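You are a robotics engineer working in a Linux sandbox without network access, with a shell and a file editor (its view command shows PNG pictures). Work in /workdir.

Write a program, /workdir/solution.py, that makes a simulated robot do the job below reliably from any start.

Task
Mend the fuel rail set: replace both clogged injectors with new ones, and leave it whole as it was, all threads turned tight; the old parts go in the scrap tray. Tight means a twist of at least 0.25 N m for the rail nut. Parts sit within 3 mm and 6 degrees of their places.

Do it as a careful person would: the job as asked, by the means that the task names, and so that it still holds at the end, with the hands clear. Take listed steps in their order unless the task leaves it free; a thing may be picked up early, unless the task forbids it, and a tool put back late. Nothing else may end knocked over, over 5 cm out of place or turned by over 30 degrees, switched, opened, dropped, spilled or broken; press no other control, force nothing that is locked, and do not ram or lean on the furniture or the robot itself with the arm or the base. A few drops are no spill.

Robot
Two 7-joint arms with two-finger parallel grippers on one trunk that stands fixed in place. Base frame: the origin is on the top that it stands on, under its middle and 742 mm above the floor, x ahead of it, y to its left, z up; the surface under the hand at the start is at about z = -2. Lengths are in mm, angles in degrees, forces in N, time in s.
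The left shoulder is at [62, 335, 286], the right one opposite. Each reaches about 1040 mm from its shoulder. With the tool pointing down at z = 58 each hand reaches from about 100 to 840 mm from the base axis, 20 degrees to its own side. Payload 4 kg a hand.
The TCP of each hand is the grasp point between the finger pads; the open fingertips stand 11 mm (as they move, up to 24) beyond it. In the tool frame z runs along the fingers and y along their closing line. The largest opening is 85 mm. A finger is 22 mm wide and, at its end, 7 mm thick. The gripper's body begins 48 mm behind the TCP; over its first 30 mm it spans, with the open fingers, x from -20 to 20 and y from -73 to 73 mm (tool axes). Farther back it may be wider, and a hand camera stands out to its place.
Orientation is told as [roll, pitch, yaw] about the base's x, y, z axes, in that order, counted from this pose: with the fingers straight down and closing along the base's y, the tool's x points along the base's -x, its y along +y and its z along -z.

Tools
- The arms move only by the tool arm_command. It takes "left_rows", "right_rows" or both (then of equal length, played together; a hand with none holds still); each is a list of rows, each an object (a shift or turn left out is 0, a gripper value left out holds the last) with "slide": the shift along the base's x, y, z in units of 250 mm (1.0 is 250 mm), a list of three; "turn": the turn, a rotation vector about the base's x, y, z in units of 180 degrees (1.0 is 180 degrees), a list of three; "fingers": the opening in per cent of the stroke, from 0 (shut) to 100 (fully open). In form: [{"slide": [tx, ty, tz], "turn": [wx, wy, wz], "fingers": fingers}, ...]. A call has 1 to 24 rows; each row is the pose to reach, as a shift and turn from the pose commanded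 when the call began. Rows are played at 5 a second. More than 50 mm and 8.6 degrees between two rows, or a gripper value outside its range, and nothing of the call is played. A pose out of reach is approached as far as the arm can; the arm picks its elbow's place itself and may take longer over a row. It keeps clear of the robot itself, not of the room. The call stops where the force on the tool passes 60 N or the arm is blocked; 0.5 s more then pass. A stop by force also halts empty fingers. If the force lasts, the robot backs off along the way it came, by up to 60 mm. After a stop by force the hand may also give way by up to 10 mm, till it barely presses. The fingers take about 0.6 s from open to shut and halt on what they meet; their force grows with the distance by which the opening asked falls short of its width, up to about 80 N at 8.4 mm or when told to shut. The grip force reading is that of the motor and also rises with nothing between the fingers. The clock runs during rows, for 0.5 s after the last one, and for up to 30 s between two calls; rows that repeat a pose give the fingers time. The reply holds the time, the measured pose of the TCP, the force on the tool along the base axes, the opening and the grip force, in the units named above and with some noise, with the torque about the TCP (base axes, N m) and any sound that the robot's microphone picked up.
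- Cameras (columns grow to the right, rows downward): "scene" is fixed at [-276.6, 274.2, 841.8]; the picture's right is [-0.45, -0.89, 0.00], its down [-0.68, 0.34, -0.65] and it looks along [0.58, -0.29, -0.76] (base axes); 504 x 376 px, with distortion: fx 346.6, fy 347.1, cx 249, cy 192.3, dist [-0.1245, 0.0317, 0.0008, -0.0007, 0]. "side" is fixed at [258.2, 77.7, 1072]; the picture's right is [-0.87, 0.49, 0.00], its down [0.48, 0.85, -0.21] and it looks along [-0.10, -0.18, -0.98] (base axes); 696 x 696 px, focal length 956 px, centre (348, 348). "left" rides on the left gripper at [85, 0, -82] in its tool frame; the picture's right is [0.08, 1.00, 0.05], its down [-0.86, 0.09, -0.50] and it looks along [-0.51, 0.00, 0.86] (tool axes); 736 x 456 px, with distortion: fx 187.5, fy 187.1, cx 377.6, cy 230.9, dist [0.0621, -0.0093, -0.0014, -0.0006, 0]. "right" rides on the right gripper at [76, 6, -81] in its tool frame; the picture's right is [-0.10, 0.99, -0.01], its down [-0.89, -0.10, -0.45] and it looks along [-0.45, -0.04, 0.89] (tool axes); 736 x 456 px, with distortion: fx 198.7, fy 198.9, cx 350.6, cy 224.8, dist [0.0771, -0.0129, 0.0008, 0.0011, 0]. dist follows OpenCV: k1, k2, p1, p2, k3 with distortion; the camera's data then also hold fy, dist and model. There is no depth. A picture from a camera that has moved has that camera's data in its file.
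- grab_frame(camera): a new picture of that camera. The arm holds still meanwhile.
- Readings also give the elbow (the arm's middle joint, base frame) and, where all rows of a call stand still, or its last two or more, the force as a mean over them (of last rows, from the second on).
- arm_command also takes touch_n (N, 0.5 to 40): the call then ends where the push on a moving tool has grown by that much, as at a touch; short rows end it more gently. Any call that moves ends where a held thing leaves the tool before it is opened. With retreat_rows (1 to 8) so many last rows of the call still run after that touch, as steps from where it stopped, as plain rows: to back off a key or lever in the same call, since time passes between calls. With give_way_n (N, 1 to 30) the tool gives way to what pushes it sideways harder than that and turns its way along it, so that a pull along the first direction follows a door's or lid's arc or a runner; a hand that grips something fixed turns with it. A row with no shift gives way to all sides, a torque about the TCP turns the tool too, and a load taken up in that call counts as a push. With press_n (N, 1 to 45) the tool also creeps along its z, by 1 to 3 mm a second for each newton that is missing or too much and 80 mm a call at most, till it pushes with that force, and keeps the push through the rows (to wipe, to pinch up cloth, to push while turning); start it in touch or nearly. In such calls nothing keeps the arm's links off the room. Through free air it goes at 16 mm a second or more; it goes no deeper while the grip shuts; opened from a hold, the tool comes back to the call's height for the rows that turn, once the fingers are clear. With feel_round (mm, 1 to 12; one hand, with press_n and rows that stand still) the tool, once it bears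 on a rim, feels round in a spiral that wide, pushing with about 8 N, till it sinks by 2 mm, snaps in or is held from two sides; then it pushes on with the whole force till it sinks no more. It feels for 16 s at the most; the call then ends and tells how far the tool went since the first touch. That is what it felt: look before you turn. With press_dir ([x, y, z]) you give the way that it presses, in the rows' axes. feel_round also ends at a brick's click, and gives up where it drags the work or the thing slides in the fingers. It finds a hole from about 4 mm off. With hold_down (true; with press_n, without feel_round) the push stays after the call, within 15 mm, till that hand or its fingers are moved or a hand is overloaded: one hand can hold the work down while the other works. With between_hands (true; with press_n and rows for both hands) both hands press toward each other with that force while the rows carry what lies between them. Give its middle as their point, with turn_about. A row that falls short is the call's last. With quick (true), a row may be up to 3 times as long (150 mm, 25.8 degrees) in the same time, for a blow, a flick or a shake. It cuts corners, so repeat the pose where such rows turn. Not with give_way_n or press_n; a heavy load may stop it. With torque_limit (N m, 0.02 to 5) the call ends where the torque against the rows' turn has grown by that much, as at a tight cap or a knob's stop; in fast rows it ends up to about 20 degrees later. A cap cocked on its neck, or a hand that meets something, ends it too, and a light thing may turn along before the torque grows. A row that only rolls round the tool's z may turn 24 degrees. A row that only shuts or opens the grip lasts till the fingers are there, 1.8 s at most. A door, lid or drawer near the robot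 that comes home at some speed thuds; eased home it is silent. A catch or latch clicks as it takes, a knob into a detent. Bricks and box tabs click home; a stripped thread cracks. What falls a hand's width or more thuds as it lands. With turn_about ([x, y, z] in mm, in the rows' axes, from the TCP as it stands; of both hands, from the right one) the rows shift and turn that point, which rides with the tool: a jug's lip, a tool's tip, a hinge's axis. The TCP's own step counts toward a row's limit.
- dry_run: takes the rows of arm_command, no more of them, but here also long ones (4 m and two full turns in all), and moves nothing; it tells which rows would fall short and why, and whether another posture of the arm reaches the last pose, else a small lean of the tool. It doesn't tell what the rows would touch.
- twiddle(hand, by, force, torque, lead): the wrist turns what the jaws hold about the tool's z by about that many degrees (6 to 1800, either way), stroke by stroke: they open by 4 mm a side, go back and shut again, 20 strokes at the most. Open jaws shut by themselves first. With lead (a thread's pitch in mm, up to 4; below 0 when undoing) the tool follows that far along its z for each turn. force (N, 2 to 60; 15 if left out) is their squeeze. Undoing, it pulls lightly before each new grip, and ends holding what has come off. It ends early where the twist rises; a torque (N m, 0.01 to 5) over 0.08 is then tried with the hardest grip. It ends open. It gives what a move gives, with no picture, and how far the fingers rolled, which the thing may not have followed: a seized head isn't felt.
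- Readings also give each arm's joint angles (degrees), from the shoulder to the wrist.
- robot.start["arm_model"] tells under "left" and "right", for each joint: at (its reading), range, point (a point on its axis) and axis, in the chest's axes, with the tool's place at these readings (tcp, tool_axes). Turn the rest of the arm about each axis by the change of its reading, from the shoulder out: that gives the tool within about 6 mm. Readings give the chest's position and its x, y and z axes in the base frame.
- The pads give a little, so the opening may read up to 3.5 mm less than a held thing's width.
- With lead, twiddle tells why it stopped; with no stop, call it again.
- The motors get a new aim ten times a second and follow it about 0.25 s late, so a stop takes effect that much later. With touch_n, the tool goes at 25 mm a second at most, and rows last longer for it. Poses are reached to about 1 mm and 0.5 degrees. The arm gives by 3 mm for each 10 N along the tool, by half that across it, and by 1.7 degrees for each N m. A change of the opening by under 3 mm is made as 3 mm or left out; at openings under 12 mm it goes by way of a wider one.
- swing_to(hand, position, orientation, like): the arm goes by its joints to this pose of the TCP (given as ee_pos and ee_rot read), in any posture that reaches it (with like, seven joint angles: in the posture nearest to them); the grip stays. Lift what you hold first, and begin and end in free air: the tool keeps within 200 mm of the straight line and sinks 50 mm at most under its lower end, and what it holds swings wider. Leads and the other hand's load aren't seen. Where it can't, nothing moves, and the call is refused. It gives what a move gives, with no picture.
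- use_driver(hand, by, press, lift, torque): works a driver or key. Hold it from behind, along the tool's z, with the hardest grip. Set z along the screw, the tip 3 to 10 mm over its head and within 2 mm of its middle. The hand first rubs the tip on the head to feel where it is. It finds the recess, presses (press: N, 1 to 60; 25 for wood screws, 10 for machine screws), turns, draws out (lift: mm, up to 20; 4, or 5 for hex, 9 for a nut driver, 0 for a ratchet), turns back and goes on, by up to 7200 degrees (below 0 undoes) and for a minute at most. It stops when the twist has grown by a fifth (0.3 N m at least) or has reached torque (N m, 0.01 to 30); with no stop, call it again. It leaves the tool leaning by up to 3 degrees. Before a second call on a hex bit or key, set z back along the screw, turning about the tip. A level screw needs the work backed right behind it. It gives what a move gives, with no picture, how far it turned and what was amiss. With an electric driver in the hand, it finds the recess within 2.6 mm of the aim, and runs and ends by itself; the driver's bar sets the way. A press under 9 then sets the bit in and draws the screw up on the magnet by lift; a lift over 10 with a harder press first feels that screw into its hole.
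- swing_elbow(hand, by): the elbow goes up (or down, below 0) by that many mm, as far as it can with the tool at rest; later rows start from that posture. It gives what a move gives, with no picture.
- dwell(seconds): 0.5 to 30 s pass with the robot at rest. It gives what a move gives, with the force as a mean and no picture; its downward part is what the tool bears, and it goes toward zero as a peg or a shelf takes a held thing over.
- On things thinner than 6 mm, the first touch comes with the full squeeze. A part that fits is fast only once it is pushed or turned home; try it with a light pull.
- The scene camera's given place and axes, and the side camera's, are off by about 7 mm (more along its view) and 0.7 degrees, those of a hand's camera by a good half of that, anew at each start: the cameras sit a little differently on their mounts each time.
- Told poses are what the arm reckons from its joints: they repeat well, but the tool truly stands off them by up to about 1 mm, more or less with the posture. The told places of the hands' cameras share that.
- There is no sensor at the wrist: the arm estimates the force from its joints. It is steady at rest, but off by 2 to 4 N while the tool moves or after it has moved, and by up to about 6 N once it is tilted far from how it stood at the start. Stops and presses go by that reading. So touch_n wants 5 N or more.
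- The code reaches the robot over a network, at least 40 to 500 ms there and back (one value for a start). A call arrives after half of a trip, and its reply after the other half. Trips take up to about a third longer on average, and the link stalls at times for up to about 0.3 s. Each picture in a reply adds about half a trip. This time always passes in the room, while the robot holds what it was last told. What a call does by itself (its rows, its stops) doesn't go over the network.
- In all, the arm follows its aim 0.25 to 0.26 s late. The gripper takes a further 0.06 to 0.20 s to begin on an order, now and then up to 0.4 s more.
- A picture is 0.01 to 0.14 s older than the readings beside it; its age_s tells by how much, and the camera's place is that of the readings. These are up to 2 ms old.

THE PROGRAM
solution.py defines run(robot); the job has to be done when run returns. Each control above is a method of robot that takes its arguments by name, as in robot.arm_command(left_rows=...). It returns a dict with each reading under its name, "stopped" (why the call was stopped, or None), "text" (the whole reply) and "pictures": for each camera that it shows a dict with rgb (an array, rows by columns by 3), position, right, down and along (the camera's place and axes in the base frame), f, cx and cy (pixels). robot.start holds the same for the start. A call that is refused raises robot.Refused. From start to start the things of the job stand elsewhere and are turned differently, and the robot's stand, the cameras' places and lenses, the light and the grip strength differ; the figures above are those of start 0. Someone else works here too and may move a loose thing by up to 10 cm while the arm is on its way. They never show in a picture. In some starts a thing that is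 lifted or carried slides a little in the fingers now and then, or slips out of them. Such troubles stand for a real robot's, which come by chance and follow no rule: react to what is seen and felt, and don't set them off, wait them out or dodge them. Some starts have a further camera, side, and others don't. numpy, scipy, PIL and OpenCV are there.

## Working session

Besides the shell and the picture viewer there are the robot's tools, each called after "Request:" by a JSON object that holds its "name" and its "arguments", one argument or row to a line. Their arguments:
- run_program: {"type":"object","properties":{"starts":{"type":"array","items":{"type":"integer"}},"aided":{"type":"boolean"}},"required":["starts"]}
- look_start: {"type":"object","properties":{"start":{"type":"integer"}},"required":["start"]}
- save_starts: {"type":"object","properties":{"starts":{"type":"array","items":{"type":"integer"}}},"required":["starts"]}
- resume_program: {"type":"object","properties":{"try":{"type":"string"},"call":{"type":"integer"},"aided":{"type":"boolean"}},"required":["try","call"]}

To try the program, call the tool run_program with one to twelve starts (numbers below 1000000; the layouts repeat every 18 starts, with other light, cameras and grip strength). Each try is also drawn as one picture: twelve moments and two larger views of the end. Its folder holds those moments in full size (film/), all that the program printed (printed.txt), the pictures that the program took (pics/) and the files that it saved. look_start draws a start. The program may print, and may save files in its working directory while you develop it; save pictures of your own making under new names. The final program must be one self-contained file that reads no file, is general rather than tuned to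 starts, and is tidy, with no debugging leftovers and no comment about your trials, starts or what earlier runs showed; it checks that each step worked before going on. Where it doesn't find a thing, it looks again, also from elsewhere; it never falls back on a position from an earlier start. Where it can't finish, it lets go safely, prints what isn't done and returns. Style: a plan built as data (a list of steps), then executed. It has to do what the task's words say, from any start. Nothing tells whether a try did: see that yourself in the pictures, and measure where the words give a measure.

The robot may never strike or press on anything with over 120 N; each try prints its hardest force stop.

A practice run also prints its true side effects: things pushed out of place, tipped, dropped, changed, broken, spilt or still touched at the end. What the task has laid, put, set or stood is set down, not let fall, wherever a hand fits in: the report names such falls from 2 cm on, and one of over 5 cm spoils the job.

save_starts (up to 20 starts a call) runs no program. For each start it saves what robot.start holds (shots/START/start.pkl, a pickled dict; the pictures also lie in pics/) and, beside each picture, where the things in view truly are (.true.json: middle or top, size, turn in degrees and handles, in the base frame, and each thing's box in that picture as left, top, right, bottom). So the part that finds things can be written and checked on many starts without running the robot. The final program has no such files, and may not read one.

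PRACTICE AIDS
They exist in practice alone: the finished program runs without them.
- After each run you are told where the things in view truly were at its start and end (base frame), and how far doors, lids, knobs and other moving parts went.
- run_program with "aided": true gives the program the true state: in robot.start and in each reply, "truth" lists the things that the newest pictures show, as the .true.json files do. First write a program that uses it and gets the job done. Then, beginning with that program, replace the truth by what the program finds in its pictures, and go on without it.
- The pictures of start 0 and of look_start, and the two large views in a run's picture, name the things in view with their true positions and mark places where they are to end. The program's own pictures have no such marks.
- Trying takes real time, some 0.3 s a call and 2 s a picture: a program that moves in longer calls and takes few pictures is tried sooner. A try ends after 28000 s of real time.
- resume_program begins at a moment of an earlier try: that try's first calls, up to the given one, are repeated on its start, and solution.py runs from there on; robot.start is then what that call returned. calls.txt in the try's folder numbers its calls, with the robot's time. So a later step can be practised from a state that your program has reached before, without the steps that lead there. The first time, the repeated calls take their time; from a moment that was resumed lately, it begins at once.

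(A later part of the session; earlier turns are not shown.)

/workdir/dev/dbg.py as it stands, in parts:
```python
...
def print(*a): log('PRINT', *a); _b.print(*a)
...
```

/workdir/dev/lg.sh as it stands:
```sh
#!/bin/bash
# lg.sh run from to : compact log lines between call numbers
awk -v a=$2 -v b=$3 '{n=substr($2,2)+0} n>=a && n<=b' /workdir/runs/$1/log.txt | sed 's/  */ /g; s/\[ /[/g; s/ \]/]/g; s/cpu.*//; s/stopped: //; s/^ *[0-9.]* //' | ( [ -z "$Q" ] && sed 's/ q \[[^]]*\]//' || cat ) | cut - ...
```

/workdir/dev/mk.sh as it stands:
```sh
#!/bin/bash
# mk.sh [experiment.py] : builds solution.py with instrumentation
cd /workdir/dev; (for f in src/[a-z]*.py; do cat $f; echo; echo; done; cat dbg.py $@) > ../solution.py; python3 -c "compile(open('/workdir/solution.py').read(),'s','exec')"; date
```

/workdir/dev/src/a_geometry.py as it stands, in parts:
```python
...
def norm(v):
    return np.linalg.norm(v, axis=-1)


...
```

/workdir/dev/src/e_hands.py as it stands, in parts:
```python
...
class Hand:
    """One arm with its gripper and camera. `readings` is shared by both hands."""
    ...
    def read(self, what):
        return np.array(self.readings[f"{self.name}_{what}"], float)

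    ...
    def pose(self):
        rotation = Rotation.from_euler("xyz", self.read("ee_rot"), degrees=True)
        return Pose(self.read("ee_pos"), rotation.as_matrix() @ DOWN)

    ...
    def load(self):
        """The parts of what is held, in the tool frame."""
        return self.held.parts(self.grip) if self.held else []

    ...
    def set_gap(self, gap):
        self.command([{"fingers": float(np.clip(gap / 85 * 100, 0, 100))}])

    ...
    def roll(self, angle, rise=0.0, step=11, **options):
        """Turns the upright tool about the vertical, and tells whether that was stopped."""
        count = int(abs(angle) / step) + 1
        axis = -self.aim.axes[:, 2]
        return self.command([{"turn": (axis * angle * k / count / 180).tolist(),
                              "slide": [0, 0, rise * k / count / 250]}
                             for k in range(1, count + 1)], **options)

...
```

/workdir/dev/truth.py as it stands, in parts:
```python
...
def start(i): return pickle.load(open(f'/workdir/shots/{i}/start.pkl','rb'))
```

```bash
cd /workdir/dev; python3 -c "
import pickle,numpy as np
o=pickle.load(open('../runs/032_start95/out.pkl','rb'))
for n in ('loosen','tighten'):
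    print(n)
    for a,b in zip(o[n],o['ref_'+n]): print('%7.1f %5.2f | ref %7.1f %5.2f | d %5.2f'%(a[0],a[1],b[0],b[1],a[1]-b[1]),a[2])
"; grep -h "grip_force" -r ../runs/030_start95/*.txt | head -2; python3 - <<'E'
import pickle,glob
for r in sorted(glob.glob('/workdir/runs/0[23]*_start*')):
    F={'left':[], 'right':[]}
    for f in sorted(glob.glob(r+'/v0[12]*.pkl')):
        d=pickle.load(open(f,'rb'))
        for h in d.get('held',{}): F[h].append(d['readings'][h+'_grip_force'])
    if F['left'] or F['right']: print(r[-12:].split('/')[-1].replace('_start',':'),round(max(F['left']+F['right'])),end='; ')
E
```

```text
loosen
 -168.1  0.10 | ref  -168.0  0.04 | d  0.06 nan
 -164.9  0.03 | ref  -164.7  0.04 | d -0.01 64.0
 -161.4  0.04 | ref  -161.0  0.02 | d  0.02 nan
 -158.1 -0.07 | ref  -157.6  0.18 | d -0.25 64.0
 -154.8 -0.08 | ref  -154.0  0.07 | d -0.15 nan
 -150.9  0.02 | ref  -150.6  0.01 | d  0.01 71.0
 -147.1  0.05 | ref  -147.0  0.07 | d -0.02 nan
 -143.5  0.15 | ref  -143.7  0.02 | d  0.13 78.0
 -140.0  0.02 | ref  -140.0  0.09 | d -0.07 nan
 -136.5 -0.04 | ref  -136.7  0.09 | d -0.13 85.0
 -133.3 -0.08 | ref  -133.0  0.05 | d -0.13 nan
 -129.8  0.12 | ref  -129.7  0.03 | d  0.09 92.0
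 -126.2  0.07 | ref  -126.3 -0.02 | d  0.09 nan
 -122.5  0.14 | ref  -122.6  0.24 | d -0.10 99.0
 -118.9 -0.05 | ref  -118.9  0.17 | d -0.22 nan
 -115.8  0.00 | ref  -115.7  0.07 | d -0.07 106.0
 -112.1  0.07 | ref  -112.1  0.17 | d -0.10 nan
 -108.5  0.16 | ref  -108.4  0.02 | d  0.14 113.0
tighten
 -111.8  0.04 | ref  -112.1  0.08 | d -0.04 nan
 -115.5  0.18 | ref  -115.7  0.12 | d  0.06 106.0
 -119.1  0.00 | ref  -118.8  0.12 | d -0.12 nan
 -122.3  0.03 | ref  -122.5 -0.02 | d  0.05 100.0
 -126.1  0.04 | ref  -126.0  0.20 | d -0.16 nan
 -129.4  0.02 | ref  -129.5  0.01 | d  0.01 93.0
 -133.1  0.03 | ref  -133.0  0.21 | d -0.18 nan
 -136.7  0.06 | ref  -136.4  0.10 | d -0.04 86.0
 -139.8  0.03 | ref  -140.1  0.15 | d -0.12 nan
 -143.5  0.08 | ref  -143.5  0.03 | d  0.05 79.0
 -147.0  0.16 | ref  -147.1 -0.01 | d  0.17 nan
 -150.3  0.20 | ref  -150.4  0.10 | d  0.10 74.0
 -153.8  0.19 | ref  -154.0  0.00 | d  0.19 nan
 -156.9  0.19 | ref  -157.6  0.08 | d  0.11 70.0
 -160.6  0.32 | ref  -160.9  0.13 | d  0.19 nan
 -163.7  0.44 | ref  -164.7  0.19 | d  0.25 66.0
 -167.6  0.37 | ref  -168.0  0.16 | d  0.21 nan
 -171.3  0.38 | ref  -171.6  0.08 | d  0.30 66.0
 -175.0  0.18 | ref  -175.2  0.02 | d  0.16 nan
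 -178.3  0.24 | ref  -178.8 -0.10 | d  0.34 66.0
  178.2  0.08 | ref   177.8  0.00 | d  0.08 nan
  174.7  0.06 | ref   174.8  0.08 | d -0.02 66.0
  171.0  0.18 | ref   171.1  0.11 | d  0.07 nan
  168.0  0.36 | ref   167.7  0.17 | d  0.19 66.0
  164.5  0.39 | ref   164.0  0.12 | d  0.27 nan
  161.2  0.41 | ref   160.6 -0.06 | d  0.47 66.0
  157.3  0.24 | ref   156.9  0.24 | d  0.00 nan
  153.8  0.21 | ref   153.7  0.20 | d  0.01 66.0
  150.0 -0.01 | ref   149.9  0.08 | d -0.09 nan
  146.4  0.10 | ref   146.6  0.06 | d  0.04 66.0
  143.3  0.23 | ref   142.9  0.02 | d  0.21 nan
  139.9  0.12 | ref   139.6  0.12 | d  0.00 66.0
  136.4  0.32 | ref   136.0  0.15 | d  0.17 nan
  133.0  0.52 | ref   132.5  0.12 | d  0.40 65.0
  129.5  0.23 | ref   128.8  0.05 | d  0.18 nan
  125.7  0.27 | ref   125.2  0.01 | d  0.26 65.0
021:36 63; 021:37 44; 021:38 45; 021:39 89; 021:40 42; 021:43 60; 021:45 57; 021:46 68; 021:47 78; 021:49 69; 021:50 75; 021:53 86; 023:37 44; 023:38 45; 023:40 42; 023:41 47; 023:42 98; 023:43 60; 023:44 94; 023:46 68; 023:47 78; 023:48 63; 023:51 71; 023:52 69; 024:54 86; 024:55 41; 024:56 78; 024:57 74; 024:58 32; 024:59 49; 024:60 32; 024:61 56; 024:62 31; 024:63 70; 025:54 86; 025:57 74; 025:58 31; 025:59 49; 025:60 32; 025:61 56; 025:63 70; 025:64 59; 025:65 49; 025:66 61; 026:72 80; 026:73 42; 026:74 72; 026:75 46; 026:76 88; 026:77 84; 026:78 36; 026:79 61; 026:80 59; 026:81 35; 028:82 34; 028:83 41; 028:84 97; 028:85 61; 028:87 98; 028:88 39; 028:89 37; 028:90 36; 028:91 55; 028:92 61; 028:99 62; 029:67 37; 029:68 47; 029:69 35; 029:70 61; 029:71 53; 029:86 36; 029:91 55; 029:93 44; 029:94 48; 029:99 62; 030:100 87; 030:101 72; 030:102 94; 030:103 89; 030:104 45; 030:109 31; 030:117 42; 030:95 32; 030:96 81; 030:97 85; 030:98 61; 030:99 62; 
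```

```bash
cd /workdir/dev; cat > e24.py <<'E'
def run(robot):
    robot.start['pictures'] = robot.grab_frame(camera='left')['pictures']; h = Hand(robot, 'left', dict(robot.start))
    def yaw():
        T = [t for t in robot.grab_frame(camera='left').get('truth', []) if t['name'] == 'rail nut']
        return min(T, key=lambda t: norm(h.pose.at - t['centre']))['yaw'] if T else None
    def tz(): return h.read('wrist_torque')[2]
    def probe(shut, angle=-25):
        h.set_gap(shut); s = h.roll(angle, torque_limit=0.6); a = tz(); g = h.gap; h.set_gap(29 if not shut else 40); return '%.2f%s(%.1f)' % (a - tz(), '!' * s, g)
    _b.print('loaded', *[probe(0) for _ in range(10)], yaw()); h.roll(250)
    _b.print('free', *[probe(33) for _ in range(10)], yaw()); h.roll(250)
    for step in (11, 23):
        h.set_gap(0); h.roll(-250, step=step, torque_limit=0.6); h.set_gap(33); _b.print(step, yaw()); h.roll(250)
    h.set_gap(0); h.roll(-250, step=23); h.set_gap(33); _b.print('no limit', yaw()); h.roll(250)
    _b.print('loaded', *[probe(0, -19) for _ in range(12)], yaw())
E
./mk.sh e24.py
```

```text
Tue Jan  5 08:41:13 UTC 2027
```

Request:
{"name": "resume_program", "arguments": {
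  "try": "030_start95",
  "call": 486,
  "aided": true
}}

```text
start 95: the program ran to its end; ended at 1154 s after 117 calls; force stops 0; side effects: the hand isn't clear of inj rail; picture: runs/033_start95/film.png
truly, at the start (base frame, mm): fuel rail middle [284.0, 93.0, 110.0], turned -90.0 degrees; port injector middle [199.0, 7.0, 5.0], turned -135.0 degrees; port injector middle [279.0, 127.0, 68.0], turned -90.0 degrees; port injector middle [280.0, 60.0, 68.0], turned -90.0 degrees; port injector middle [198.0, 400.0, 5.0], turned 61.0 degrees; rail nut middle [284.0, 240.0, 125.0], turned -90.0 degrees; rail nut middle [284.0, -53.0, 127.0], turned -80.0 degrees; clogged injector middle [279.0, 194.0, 68.0], turned -90.0 degrees; clogged injector middle [280.0, -7.0, 68.0], turned -90.0 degrees; scrap tray inside top [292.0, -177.0, 1.0], turned 100.0 degrees; scrap tray middle [292.0, -177.0, 15.0], turned -80.0 degrees; leaflet middle [568.0, 124.0, 124.0], turned -100.0 degrees
truly, at the end (base frame, mm): fuel rail middle [284.0, 94.0, 110.0], turned -90.0 degrees; port injector middle [280.0, -7.0, 68.0], turned -90.0 degrees; port injector middle [279.0, 127.0, 68.0], turned -90.0 degrees; port injector middle [280.0, 60.0, 68.0], turned -90.0 degrees; port injector middle [279.0, 194.0, 68.0], turned -93.0 degrees; rail nut middle [284.0, 240.0, 125.0], turned 62.0 degrees; rail nut middle [146.0, 151.0, 3.0], turned -62.0 degrees; clogged injector middle [274.0, -144.0, 9.0], turned -80.0 degrees; clogged injector middle [299.0, -190.0, 9.0], turned 68.0 degrees; scrap tray inside top [292.0, -177.0, 1.0], turned 100.0 degrees; leaflet middle [568.0, 124.0, 124.0], turned -100.0 degrees; scrap tray middle [292.0, -177.0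, 15.0], turned -80.0 degrees
loaded -0.03(22.7) 0.06(23.0) 0.10(23.0) 0.23(23.0) 0.36(22.7) 0.18(22.4) 0.01(22.7) 0.07(23.0) 0.15(23.0) 0.30(23.0) 63.0
free 0.03(33.3) -0.01(33.3) 0.00(33.3) 0.00(33.3) 0.01(33.3) 0.00(33.3) 0.01(33.3) 0.01(33.3) -0.01(33.3) 0.01(32.6) 63.0
11 63.0
23 63.0
no limit 62.0
loaded 0.12(23.0) 0.26(22.7) -0.06(22.7) 0.11(23.0) 0.47(22.7) 0.13(22.7) 0.12(23.0) 0.15(22.4) 0.17(23.0) 0.31(22.7) -0.06(22.7) 0.21(23.0) 62.0
```

```bash
cd /workdir/dev; grep -h "roll<turn_down" ../runs/0{26,28,29,30}_start*/log.txt | grep stopped | sed 's/.* T \([-0-9.]*\) .*/\1/' | sort -n | tr '\n' ' '; echo; grep -h "heard" ../runs/0{26,28,29,30}_start*/log.txt | sed 's/.*heard: \([a-z, ]*\).*/\1/' | cut -c1-12 | sort | uniq -c; W=190 ./lg.sh 030_start103 470 530 | grep -v "travel<travel" | cut -c1-170
```

```text
-0.81 -0.77 -0.76 -0.73 -0.71 -0.7 -0.69 -0.67 -0.67 -0.66 -0.65 -0.65 -0.62 -0.61 -0.6 -0.6 -0.59 -0.57 -0.57 -0.56 -0.56 -0.55 -0.54 -0.54 -0.53 -0.52 -0.52 -0.51 -0.51 -0.51 -0.5 -0.49 -0.48 -0.48 -0.48 -0.47 -0.47 -0.47 -0.46 -0.46 -0.45 -0.45 -0.45 -0.45 -0.43 -0.43 -0.42 -0.41 -0.41 -0.41 -0.4 -0.39 -0.39 -0.39 -0.39 -0.39 -0.38 -0.38 -0.37 -0.35 -0.35 -0.34 -0.33 -0.32 -0.32 -0.32 -0.31 -0.31 -0.31 -0.3 -0.29 -0.29 -0.28 -0.27 -0.27 -0.26 -0.26 -0.26 -0.24 -0.24 -0.24 -0.24 -0.24 -0.23 -0.23 -0.23 -0.23 -0.22 -0.21 -0.21 -0.2 -0.2 -0.19 -0.19 -0.18 -0.18 -0.17 -0.17 -0.16 -0.16 -0.16 -0.15 -0.15 -0.14 -0.14 -0.14 -0.1 -0.1 -0.1 -0.09 -0.08 -0.07 -0.07 -0.06 -0.06 -0.05 -0.04 -0.04 -0.03 -0.03 -0.02 0.0 0.01 0.02 0.05 0.08 0.11 0.36 
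     88 pop
      2 pop stops so
     55 snap
     29 snap stopped
      2 snap stops s
     12 thud stopped
      2 thud stops s
#470 L follow<move<settle [421.2 500.3 49.6] [-0.1 0. 162.2] g 33.3 F [0 0 0] T 0.09
#471 L shift<feel<close_on [420.6 500. 29.4] [-0.1 0. 162.2] g 33.3 F [-1 0 0] T 0.1
#472 L set_gap<close_on<pick_up [420.8 500.1 29.8] [-0.1 0. 162.3] g 21.3 F [0 0 0] T 0.0
#473 view 68 left look<take<lift
#473 SEE rail fit_in_hand [420.9 500.1 19.] yaw -17.7 tilt 0.1 grip [0.1 0. 33.] chg [0. 0. -0.1] [-0. 0. 0.] 
#474 L shift<lift<pick_up [421.3 500.2 59.9] [-0.1 0.1 162.2] g 21.3 F [0 0 -3] T -0.13
#477 view 69 left look<check_grip<lower_home
#477 SEE rail fit_in_hand [272.5 64.1 147.2] yaw -92.5 tilt 0.5 grip [0.1 0. 33.1] chg [0. 0. -0.1] [-0. 0. 0.] 
#478 L follow<move<settle [272.3 64.2 148.6] [0.2 0.1 87.1] g 21.3 F [-1 -1 -2] T 0.07
#479 L shift<feel<lower_home [272.6 64.3 125.7] [0. 0.4 87.1] g 21.3 F [0 0 -1] T -0.03 stopped in row 16 (left hand): the force on the tool changed by as much as was ask
#480 L shift<feel<lower_home [272.4 64.3 125.9] [0. 0.5 87.1] g 21.3 F [0 1 -2] T 0.05 stopped in row 4 (left hand): the force on the tool changed by as much as was asked
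#481 L shift<press<put_back_rail [272.7 64.3 125.8] [0. 0.6 87.1] g 21.3 F [-2 1 3] T -0.05
#482 L shift<press<put_back_rail [272.3 64.1 125.6] [0. 0.7 87.1] g 21.3 F [-5 1 36] T 0.17
#483 L shift<press<put_back_rail [272.2 64.5 132.6] [-0.1 -0.2 87.1] g 21.3 F [0 -1 -2] T -0.11
#483 PRINT Trouble in the step 'put the rail back': the rail is not down on its posts.
#484 L shift<draw_back<carry_out [273.2 64.4 163.4] [-0.1 -0.1 87.1] g 21.3 F [0 1 -3] T -0.09
#484 STEP put the rail back
#485 L follow<move<travel [272.8 64.5 177.7] [0. -0.2 87.1] g 21.3 F [-1 0 -3] T -0.04
#488 L shift<feel<park [420.7 500.3 33.6] [-0.1 0.6 177.3] g 21.3 F [0 -1 -1] T -0.03 stopped in row 13 (left hand): the force on the tool changed by as much as was asked
#489 L shift<feel<park [420.6 499.9 33.7] [0.1 0.7 177.3] g 21.3 F [0 -1 -1] T 0.03 stopped in row 5 (left hand): the force on the tool changed by as much as was asked; t
#490 L set_gap<let_go<park [420.3 499.8 33.5] [0. 0.2 177.3] g 33.3 F [0 1 1] T 0.04
#491 L follow<move<let_go [419.1 499.8 68.2] [0. 0.2 177.3] g 33.3 F [0 -1 1] T 0.01
#492 L follow<move<travel [419.4 500. 98.] [0. 0.2 177.3] g 33.3 F [0 0 1] T -0.1
#496 view 70 left look<look<look_at
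#499 view 71 left look<look<look_at
#499 SEE rail find match 0.71 [422.7 500. 19.] yaw -2.9 tilt 0.0 
#503 view 72 left look<look<pick_up
#503 SEE rail fit match 0.71 [421.6 499.8 18.6] yaw -2.8 tilt 0.0 
#503 SEE rail fit match 0.69 [416.8 499.6 12.] yaw -2.6 tilt 4.7 
#504 L follow<move<settle [423. 500.3 49.2] [0.2 0.2 177.2] g 33.6 F [0 -1 0] T -0.01
#505 L shift<feel<close_on [423.7 500.4 29.3] [0.1 0.2 177.2] g 33.6 F [0 -1 0] T 0.15
#506 L set_gap<close_on<pick_up [423.5 500.2 29.2] [0.2 0.2 177.2] g 21.3 F [-1 -1 0] T 0.03
#507 view 73 left look<take<lift
#507 SEE rail fit_in_hand [422.7 500.2 20.] yaw -2.8 tilt 0.3 grip [-0.8 -0. 31.4] chg [-0. -0. -1.] [0. -0. 0.] 
#508 L shift<lift<pick_up [422.7 500.5 59.2] [0.2 0.2 177.1] g 21.3 F [0 -1 -1] T 0.01
#511 view 74 left look<check_grip<lower_home
#511 SEE rail fit_in_hand [272.7 63.6 148.] yaw -92.9 tilt 0.1 grip [-0.8 0. 31.4] chg [-0. 0. -1.1] [-0. -0. 0.] 
#512 L follow<move<settle [273.4 64. 148.2] [-0.4 0.4 87.1] g 21.3 F [-1 -1 -2] T -0.16
#513 L follow<move<settle [272.4 63. 147.5] [0. 0. 87.6] g 21.3 F [-1 0 -2] T 0.01
#514 L shift<feel<lower_home [272.2 62.3 125.5] [0.1 0.3 87.1] g 21.3 F [0 -1 -1] T 0.09 stopped in row 16 (left hand): the force on the tool changed by as much as was as
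#515 L shift<feel<lower_home [272.1 62.3 125.4] [0.1 0.3 87.1] g 21.3 F [0 -2 -2] T -0.1 stopped in row 4 (left hand): the force on the tool changed by as much as was ask
#516 L shift<press<put_back_rail [272.2 62.3 125.3] [0.1 0.4 87.2] g 21.3 F [-1 -3 2] T -0.13
#517 L shift<press<put_back_rail [272.2 62.3 125.3] [0.1 0.4 87.2] g 21.3 F [-2 -2 8] T -0.23
#518 L shift<press<put_back_rail [272.3 62.1 125.3] [0.1 0.5 87.3] g 21.3 F [-3 -2 10] T -0.18
#519 L shift<press<put_back_rail [272.5 62.1 125.3] [0.1 0.5 87.1] g 21.3 F [-3 0 11] T -0.33
#520 L shift<press<put_back_rail [272.5 61.9 125.3] [0.1 0.6 87.2] g 21.3 F [-3 -2 16] T -0.08
#521 L shift<press<put_back_rail [272.6 61.5 125.3] [0.1 0.6 87.2] g 21.3 F [-2 -2 20] T 0.19
#522 L shift<press<put_back_rail [272.7 61.6 125.3] [0. 0.7 87.2] g 21.3 F [-2 -1 19] T 0.05
#523 L shift<press<put_back_rail [272.7 61.4 125.3] [0. 0.6 87.2] g 21.3 F [-3 -2 23] T 0.11
#524 L shift<press<put_back_rail [272.3 62.4 125.1] [0. 0.6 87.3] g 21.3 F [-2 -2 3] T -0.18
#525 L set_gap<let_go<put_back_rail [272.3 62.5 125.2] [0. 0.6 87.3] g 33.3 F [0 -1 1] T 0.02
#526 L follow<move<let_go [272.4 63.5 158.1] [0. 0.2 87.4] g 33.3 F [0 0 0] T 0.02
#526 STEP screw the first rail nut on tight
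#527 L follow<move<travel [272.9 64. 188.4] [0. 0.2 87.4] g 33.3 F [0 0 0] T -0.17
```

```bash
cd /workdir/dev; ls; wc -l src/*
```

```text
ba.py
base.py
cal0.py
common.py
dbg.py
e1.py
e10.py
e11.py
e12.py
e13.py
e2.py
e20.py
e21.py
e22.py
e23.py
e24.py
e3.py
e4.py
e5.py
e6.py
e7.py
e8.py
e9.py
ed.py
kin0.py
lay.py
lg.sh
lib.py
m0.py
m1.py
mall.sh
mk.sh
mock.py
mock_extra.py
mont.py
nuts.pkl
p1.py
p2.py
p3.py
p4.py
p5.py
p6.py
par.sh
src
src_017
src_018
src_024
src_025
src_026
src_028
src_029
st.py
sumr.py
t1.py
t10.py
t11.py
t12.py
t13.py
t14.py
t15.py
t16.py
t17.py
t18.py
t19.py
t2.py
t20.py
t21.py
t22.py
t23.py
t24.py
t25.py
t26.py
t27.py
t28.py
t3.py
t30.py
t31.py
t32.py
t33.py
t34.py
t35.py
t36.py
t37.py
t38.py
t39.py
t4.py
t40.py
t41.py
t42.py
t43.py
t44.py
t45.py
t46.py
t47.py
t5.py
t6.py
t7.py
t8.py
t9.py
truth.py
view.py
wrap.txt
   171 src/a_geometry.py
    70 src/b_robot_model.py
   275 src/c_views.py
    52 src/d_parts.py
   375 src/e_hands.py
   367 src/f_things.py
   249 src/g_bench.py
   327 src/h_worker.py
   348 src/i_steps.py
  2234 total
```

```bash
cd /workdir/dev; cat src/e_hands.py
```

```text
# ---------------------------------------------------------------- the hands

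FREE_ROOM = 25.0
TOUCH = 10.0
GIVE = 0.3
BOWS = 0, -35, 35, -70, 70, -110, 110, -160, 160


def true_camera_shift(view):
    """How far a hand camera truly is off its told place, found from where it sees the open fingers.

    The view is given in the tool frame, and so is the shift.
    """
    h, t = OPEN / 2, fingertip(OPEN)
    edges = [(np.multiply(a, (1, side, 1)), np.multiply(b, (1, side, 1)), side) for side in (-1, 1)
             for a, b in (((-11, h, t - 30), (-11, h, t - 4)), ((-6.5, h, t), (7.5, h, t)))]
    points = np.vstack([np.linspace(a, b, 10) for a, b, _ in edges])
    along = np.repeat([unit(b - a) * side for a, b, side in edges], 10, axis=0)
    normals = unit(view.project(points + along) - view.project(points))[:, ::-1] * (1, -1)
    across = np.arange(-14, 14.1, 0.7)
    shifts = box(across, across, np.arange(-14, 14.1, 2)) @ axes_from(view.camera.at, Y).T
    pixels, light = view.project(points - shifts[:, None]), np.log(view.tint("light") + 20)
    contrast = np.clip(sample(light, pixels + normals) - sample(light, pixels - normals), -0.6, 0.6).mean(1)
    shift = shifts[contrast.argmax()]
    for _ in range(3):
        seen = find_edges(view, "dark", view.project(points - shift), normals, 2)[0]
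        shift = least_squares(lambda d: ((view.project(points - d) - seen) * normals).sum(1), shift,
                              loss="soft_l1", f_scale=0.3).x
    return shift


class Hand:
    """One arm with its gripper and camera. `readings` is shared by both hands."""

    def __init__(self, robot, name, readings):
        self.robot, self.name, self.readings = robot, name, readings
        self.side = 1 if name == "left" else -1
        self.shoulder = SHOULDER * (1, self.side, 1)
        self.rest = from_above((370, 540 * self.side, 380), 60 * self.side)
        self.aim = self.pose
        self.mount = self.pose.inverse() @ camera_of(robot.start["pictures"][name])
        self.correction = upright(ORIGIN)
        self.held, self.grasp, self.held_gap, self.snapped = None, None, 0.0, False
        self.grip = self.first_grip = self.grip_bias = None
        self.random = np.random.default_rng(0)

    def read(self, what):
        return np.array(self.readings[f"{self.name}_{what}"], float)

    @property
    def pose(self):
        rotation = Rotation.from_euler("xyz", self.read("ee_rot"), degrees=True)
        return Pose(self.read("ee_pos"), rotation.as_matrix() @ DOWN)

    @property
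    def gap(self):
        return float(self.read("finger_gap"))

    @property
    def push(self):
        """The force with which the tool pushes down; below 0 it pulls."""
        return self.read("contact_force")[2]

    @property
    def load(self):
        """The parts of what is held, in the tool frame."""
        return self.held.parts(self.grip) if self.held else []

    def reach_to(self, point):
        return norm((point - self.shoulder)[:2])

    def heard(self, sound):
        return any(line.startswith("heard") and sound in line for line in self.readings["text"].splitlines())

    def arm_parts(self, tool=None):
        """The arm's links as they stand, or as they would with the tool at a pose."""
        elbow = elbow_for(self.side, tool) if tool else self.read("elbow")
        return [rod(self.shoulder, elbow, 62), rod(elbow, (tool or self.pose).backed(HAND_LENGTH).at, 55)]

    def parts(self, tool=None):
        return self.arm_parts(tool) + (tool or self.pose).place(gripper_parts(self.gap) + WRIST_PARTS + self.load)

    def gauge(self, obstacles, gap=None):
        """A function that tells how much room the arm and its load would have with the tool at a pose."""
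        points = hand_points(round(gap or self.gap))
        points = np.vstack([points, wireframe(self.load, 15)]) if self.held else points

        def room(tool, solid=obstacles):
            forearm = np.linspace(elbow_for(self.side, tool), tool.backed(HAND_LENGTH).at, 8)
            return solid.clearance(tool(points), solid.clearance(forearm, 105) - 50)

        return room

    def take_picture(self):
        return self.robot.grab_frame(camera=self.name)["pictures"][self.name]

    def calibrate(self, pictures):
        """Sets the camera's place right by pictures from several poses, in whose mean only the fingers stay sharp."""
        mean = dict(pictures[0], rgb=np.mean([picture["rgb"] for picture in pictures], axis=0))
        self.correction = upright(true_camera_shift(View(mean, self.mount)) @ self.mount.axes)

    def look(self, picture=None):
        """The view of a picture from its camera, or else of a new one."""
        picture = picture or self.take_picture()
        view = View(picture, camera_of(picture) @ self.correction)
        return view.without((camera_of(picture) @ self.mount.inverse()).place(gripper_parts(self.gap)))

    def take(self, thing, grasp):
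        """Notes that the fingers have shut on a thing, which brings it to their middle."""
        self.held, self.grasp, self.held_gap = thing, grasp, self.gap
        self.grip = (grasp.tool.inverse() @ thing.pose).moved(grasp.tool.local(self.pose.at) * (-1, 0, -1))
        if grasp.hold == "top":
            self.know_grip(self.grip, self.look())

    def see_grip(self, view):
        return self.held.fit_in_hand([view.seen_from(self.pose)], self.first_grip)

    def know_grip(self, grip, view):
        """Takes a measure of the grip, and notes by how much the hand's own view is off it."""
        self.grip = self.first_grip = grip
        self.grip_bias = self.see_grip(view).inverse() @ grip

    def check_grip(self):
        """Looks how far a thing held by its top has slid in the fingers, and tells whether it is still held so."""
        if abs(self.gap - self.held_gap) > 2.5:
            self.grasp.hold = "awkward"
        if self.grasp.hold == "top":
            self.grip = self.see_grip(self.look()) @ self.grip_bias
        return self.grasp.hold == "top"

    def tool_for_load(self, pose):
        """The tool pose that brings the held thing to a pose."""
        return pose @ self.grip.inverse()

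    def leave(self):
        """Notes that the held thing stays where it is now."""
        thing, self.held = self.held, None
        thing.pose = self.pose @ self.grip
        return thing

    def rows(self, poses):
        """The rows for poses, with turns that run on smoothly past half a revolution."""
        rows, last = [], ORIGIN
        for shift, vector in map(self.aim.way_to, poses):
            last = min(vector, vector - 360 * unit(vector), key=lambda v: norm(v - last))
            rows.append({"slide": (shift / 250).tolist(), "turn": (last / 180).tolist()})
        return rows

    def note(self, reply, aim=None):
        """Takes in the reply to a call that moved this arm."""
        self.readings.update(reply)
        self.aim = self.pose if aim is None or reply["stopped"] else aim
        self.snapped = self.heard("snap") or self.snapped and not self.heard("pop")
        if self.held and (self.gap < self.held_gap / 2 or "left the tool" in reply["text"]):
            thing = self.leave()
            thing.lost = True
            raise Trouble(f"the {thing.name} slipped out of the {self.name} hand")

    def command(self, rows, **options):
        """Plays rows and tells whether they were stopped."""
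        aim = self.aim.moved(np.multiply(rows[-1].get("slide", ORIGIN), 250))
        aim = aim.turned(np.multiply(rows[-1].get("turn", ORIGIN), 180))
        self.note(self.robot.arm_command(**{f"{self.name}_rows": rows}, **options), aim)
        if "out of reach" in self.readings["text"]:
            self.aim = self.pose
            raise Trouble(f"the {self.name} arm cannot reach its place")
        return bool(self.readings["stopped"])

    def set_gap(self, gap):
        self.command([{"fingers": float(np.clip(gap / 85 * 100, 0, 100))}])

    def is_at(self, pose, slack):
        shift, vector = self.pose.way_to(pose)
        return norm(shift) < slack and norm(vector) < slack * 0.6

    def follow(self, poses):
        """Goes through poses in free air and comes to rest at the last."""
        poses = [*poses, poses[-1]]
        for first in range(0, len(poses), 24):
            if self.command(self.rows(poses[first:first + 24])):
                raise Trouble(f"the {self.name} arm was stopped on its way")
        if not self.is_at(poses[-1], 2.0):
            self.command([{}, {}])
        if not self.is_at(poses[-1], 8.0):
            raise Trouble(f"the {self.name} arm did not get to its place")

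    def line(self, goal, step, start=None):
        start = start or self.aim
        shift, vector = start.way_to(goal)
        count = int(max(norm(shift) / step, norm(vector) / 8)) + 1
        return [start.moved(shift * k / count).turned(vector * k / count) for k in range(1, count + 1)]

    def move(self, goal, step=30):
        self.follow(self.line(goal, step))

    def settle(self, goal):
        """Goes to a pose and corrects what the readings show to be left over."""
        for slack in (0.4, 0.8, 1.0):
            if self.is_at(goal, slack):
                break
            self.aim = self.pose
            self.move(goal)

    def shift(self, vector, step=30, **options):
        """Shifts the aim, in touch with things or not, and tells whether that was stopped."""
        return self.command(self.rows(self.line(self.aim.moved(vector), step)), **options)

    def feel(self, vector, force=TOUCH):
        """Shifts slowly and tells whether that ended at a touch. A touch counts once it is felt twice."""
        end, way, first_touch = self.aim.at + vector, unit(vector), None
        while self.shift(vector, max(2.0, norm(vector) / 23), touch_n=force):
            vector = way * ((end - self.aim.at) @ way)
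            if vector @ way < GIVE * force + 1 or first_touch is not None and norm(self.aim.at - first_touch) < 1:
                return True
            first_touch = self.aim.at
        return False

    def press(self, force):
        """Pushes down until a snap is heard or the force is reached, and eases off."""
        for _ in range(18):
            if self.snapped or self.push >= force or self.shift(-np.clip((force - self.push) / 10, 0.7, 2) * Z):
                break
        self.shift(max(self.push, 0) * GIVE * Z)

    def is_held_down(self):
        """Tells by a light pull whether what the fingers grip is fast."""
        height = self.pose.at[2]
        self.shift(4 * Z)
        rise = self.pose.at[2] - height
        self.shift(-4 * Z)
        return rise < 2.5

    def roll(self, angle, rise=0.0, step=11, **options):
        """Turns the upright tool about the vertical, and tells whether that was stopped."""
        count = int(abs(angle) / step) + 1
        axis = -self.aim.axes[:, 2]
        return self.command([{"turn": (axis * angle * k / count / 180).tolist(),
                              "slide": [0, 0, rise * k / count / 250]}
                             for k in range(1, count + 1)], **options)

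    def meets_twist(self, torque):
        """Tightens what the fingers grip a little further, and tells whether it resists with this torque."""
        self.note(self.robot.twiddle(hand=self.name, by=30, force=60, torque=torque))
        return "torque asked" in str(self.readings["stopped"])

    def can_bend_to(self, pose):
        joints = joints_for(self.side, pose)
        return all(JOINTS_POSSIBLE[k, 0] <= joints[k] <= JOINTS_POSSIBLE[k, 1] for k in (3, 5))

    def raised(self, pose, height):
        """The pose lifted toward a height, as far as the joints allow."""
        while pose.at[2] < height and self.can_bend_to(pose.moved(20 * Z)):
            pose = pose.moved(20 * Z)
        return pose

    def drawn_clear(self, pose, room):
        """The pose drawn back until it has room round it, as far as the joints allow."""
        best, most = pose, room(pose)
        for backed in map(pose.backed, range(15, 160, 15)):
            if most >= FREE_ROOM or not self.can_bend_to(backed):
                break
            best, most = max((best, most), (backed, room(backed)), key=lambda pair: pair[1])
        return best

    def arc(self, first, last):
        """The tool poses by which the joints go straight from one posture to another."""
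        postures = np.linspace(first, last, int(abs(last - first).max() / 3) + 2)
        fine = [tool_for(self.side, joints) for joints in postures]
        steps = [max(norm(shift) / 40, norm(vector) / 7) for shift, vector in map(Pose.way_to, fine, fine[1:])]
        even_steps = np.linspace(0, sum(steps), int(sum(steps) + 1.99))
        shares = np.interp(even_steps, np.cumsum([0] + steps), np.linspace(0, 1, len(fine)))
        return [tool_for(self.side, first + (last - first) * share) for share in shares[1:]]

    def bowed(self, poses, bow):
        """The way on from the first of these poses to the last, with its middle bent aside by so much."""
        aside = bow * turn(Z * heading(poses[-1].at - poses[0].at)) @ Y
        shares = 1 - np.linspace(-1, 1, len(poses)) ** 4
        poses = [pose.moved(share * aside) for pose, share in zip(poses, shares)]
        return [pose for start, goal in zip(poses, poses[1:]) for pose in self.line(goal, 45, start)]

    def search(self, first, last, is_free):
        """A free route between postures, from trees of short moves grown at both ends; None if they do not meet."""
        def nearest(tree, joints):
            return min(tree, key=lambda path: norm((path[-1] - joints) * JOINT_LEVERS))

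        trees = [[first]], [[last]]
        for count in range(1200):
            target = self.random.uniform(*JOINTS_POSSIBLE.T)
            path = nearest(trees[count % 2], target)
            way = target - path[-1]
            path = path + [path[-1] + way * min(1, self.random.uniform(4, 25) / norm(way * JOINT_LEVERS))]
            if is_free(self.arc(*path[-2:])):
                trees[count % 2].append(path)
                rest = nearest(trees[1 - count % 2], path[-1])
                if is_free(self.arc(path[-1], rest[-1])):
                    path, route = (rest + path[::-1] if count % 2 else path + rest[::-1]), []
                    while len(path) > 1:
                        far = next((k for k in range(len(path) - 1, 1, -1) if is_free(self.arc(path[0], path[k]))), 1)
                        route, path = route + self.arc(path[0], path[far]), path[far:]
                    return route
        return None

    def plain_routes(self, start, goal):
        """Routes between two poses that rise, cross and sink, the lowest first; for a load also ones that bow aside."""
        for height in (0, 120, 180, 240, 320, 420):
            up, down = self.raised(start, height), self.raised(goal, height)
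            arc = [up] + self.arc(joints_for(self.side, up), joints_for(self.side, down))
            for bow in BOWS if self.held else BOWS[:1]:
                crossing = self.bowed(arc, bow)
                if not bow or all(map(self.can_bend_to, crossing)):
                    yield self.line(up, 40, start) + crossing + self.line(goal, 30, down)

    def routes(self, start, goal, room, parts, hazard):
        """Free routes between two poses, the safest first. They come close only to parts that are close at an end."""
        def is_free(route):
            return all(-120 < pose.at[0] < 720 and abs(pose.at[1]) < 660 and room(pose, kept_clear) >= 0
                       for pose in route[1::2] + route[::2])

        def risk(route):
            return hazard(np.array([self.held.middle(pose @ self.grip) for pose in route])).sum() if self.held else 0

        plain = sorted(self.plain_routes(start, goal), key=risk)
        solids = (Solid([part]) for part in parts)
        at_ends = np.array([min(FREE_ROOM, room(start, solid), room(goal, solid)) for solid in solids])
        for slack in (3, 13, 19):
            kept_clear = Solid(parts, np.maximum(at_ends - slack, min(at_ends.min() - 3, 12)))
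            yield from filter(is_free, plain)
            yield from filter(None, [self.search(joints_for(self.side, start), joints_for(self.side, goal), is_free)])

    def can_follow(self, poses):
        some = poses[::-(len(poses) // 24 + 1)][::-1]
        try:
            return "every row is in reach" in self.robot.dry_run(**{f"{self.name}_rows": self.rows(some)})["text"]
        except self.robot.Refused:
            return False

    def ease_posture(self):
        """Rolls the wrist back from beyond half a turn and brings the elbow up, which is where routes expect them."""
        wrist = self.read("joint angles")[6]
        if abs(wrist - joints_for(self.side, self.pose)[6]) > 260:
            self.roll(0.3 * wrist * self.side)
        for _ in range(3):
            if norm(self.read("elbow") - elbow_for(self.side, self.pose)) > 130:
                self.note(self.robot.swing_elbow(hand=self.name, by=400))

    def is_wound_up(self):
        joints = self.read("joint angles")
        return abs(joints[0]) > 160 or abs(joints - joints_for(self.side, self.pose)).max() > 120

    def unwind(self):
        """From rest, goes by the joints to the posture that routes expect there."""
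        angles = Rotation.from_matrix(self.rest.axes @ DOWN).as_euler("xyz", degrees=True)
        with contextlib.suppress(self.robot.Refused):
            self.note(self.robot.swing_to(hand=self.name, position=self.rest.at.tolist(), orientation=angles.tolist(),
                                          like=joints_for(self.side, self.rest).tolist()))

    def travel(self, goal, obstacles, gap=None, hazard=None):
        """Goes to a pose, clear of the obstacles, and arrives with this opening."""
        room, present_room = self.gauge(obstacles, gap), self.gauge(obstacles)
        if room(goal) < -3:
            raise NoRoom(f"there is no room for the {self.name} hand at its place")
        way_out = self.drawn_clear(self.aim, lambda pose: min(room(pose), present_room(pose)))
        if way_out is not self.aim:
            self.move(way_out)
        if gap and abs(gap - self.gap) > 2:
            self.set_gap(gap)
        self.ease_posture()
        way_in, self.aim = self.drawn_clear(goal, room), self.pose
        for route in self.routes(self.aim, way_in, room, obstacles.parts, hazard):
            route += self.line(goal, 25, way_in)
            if self.can_follow(route):
                self.follow(route)
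                self.ease_posture()
                return
        raise NoRoom(f"the {self.name} arm finds no way to its place")
```

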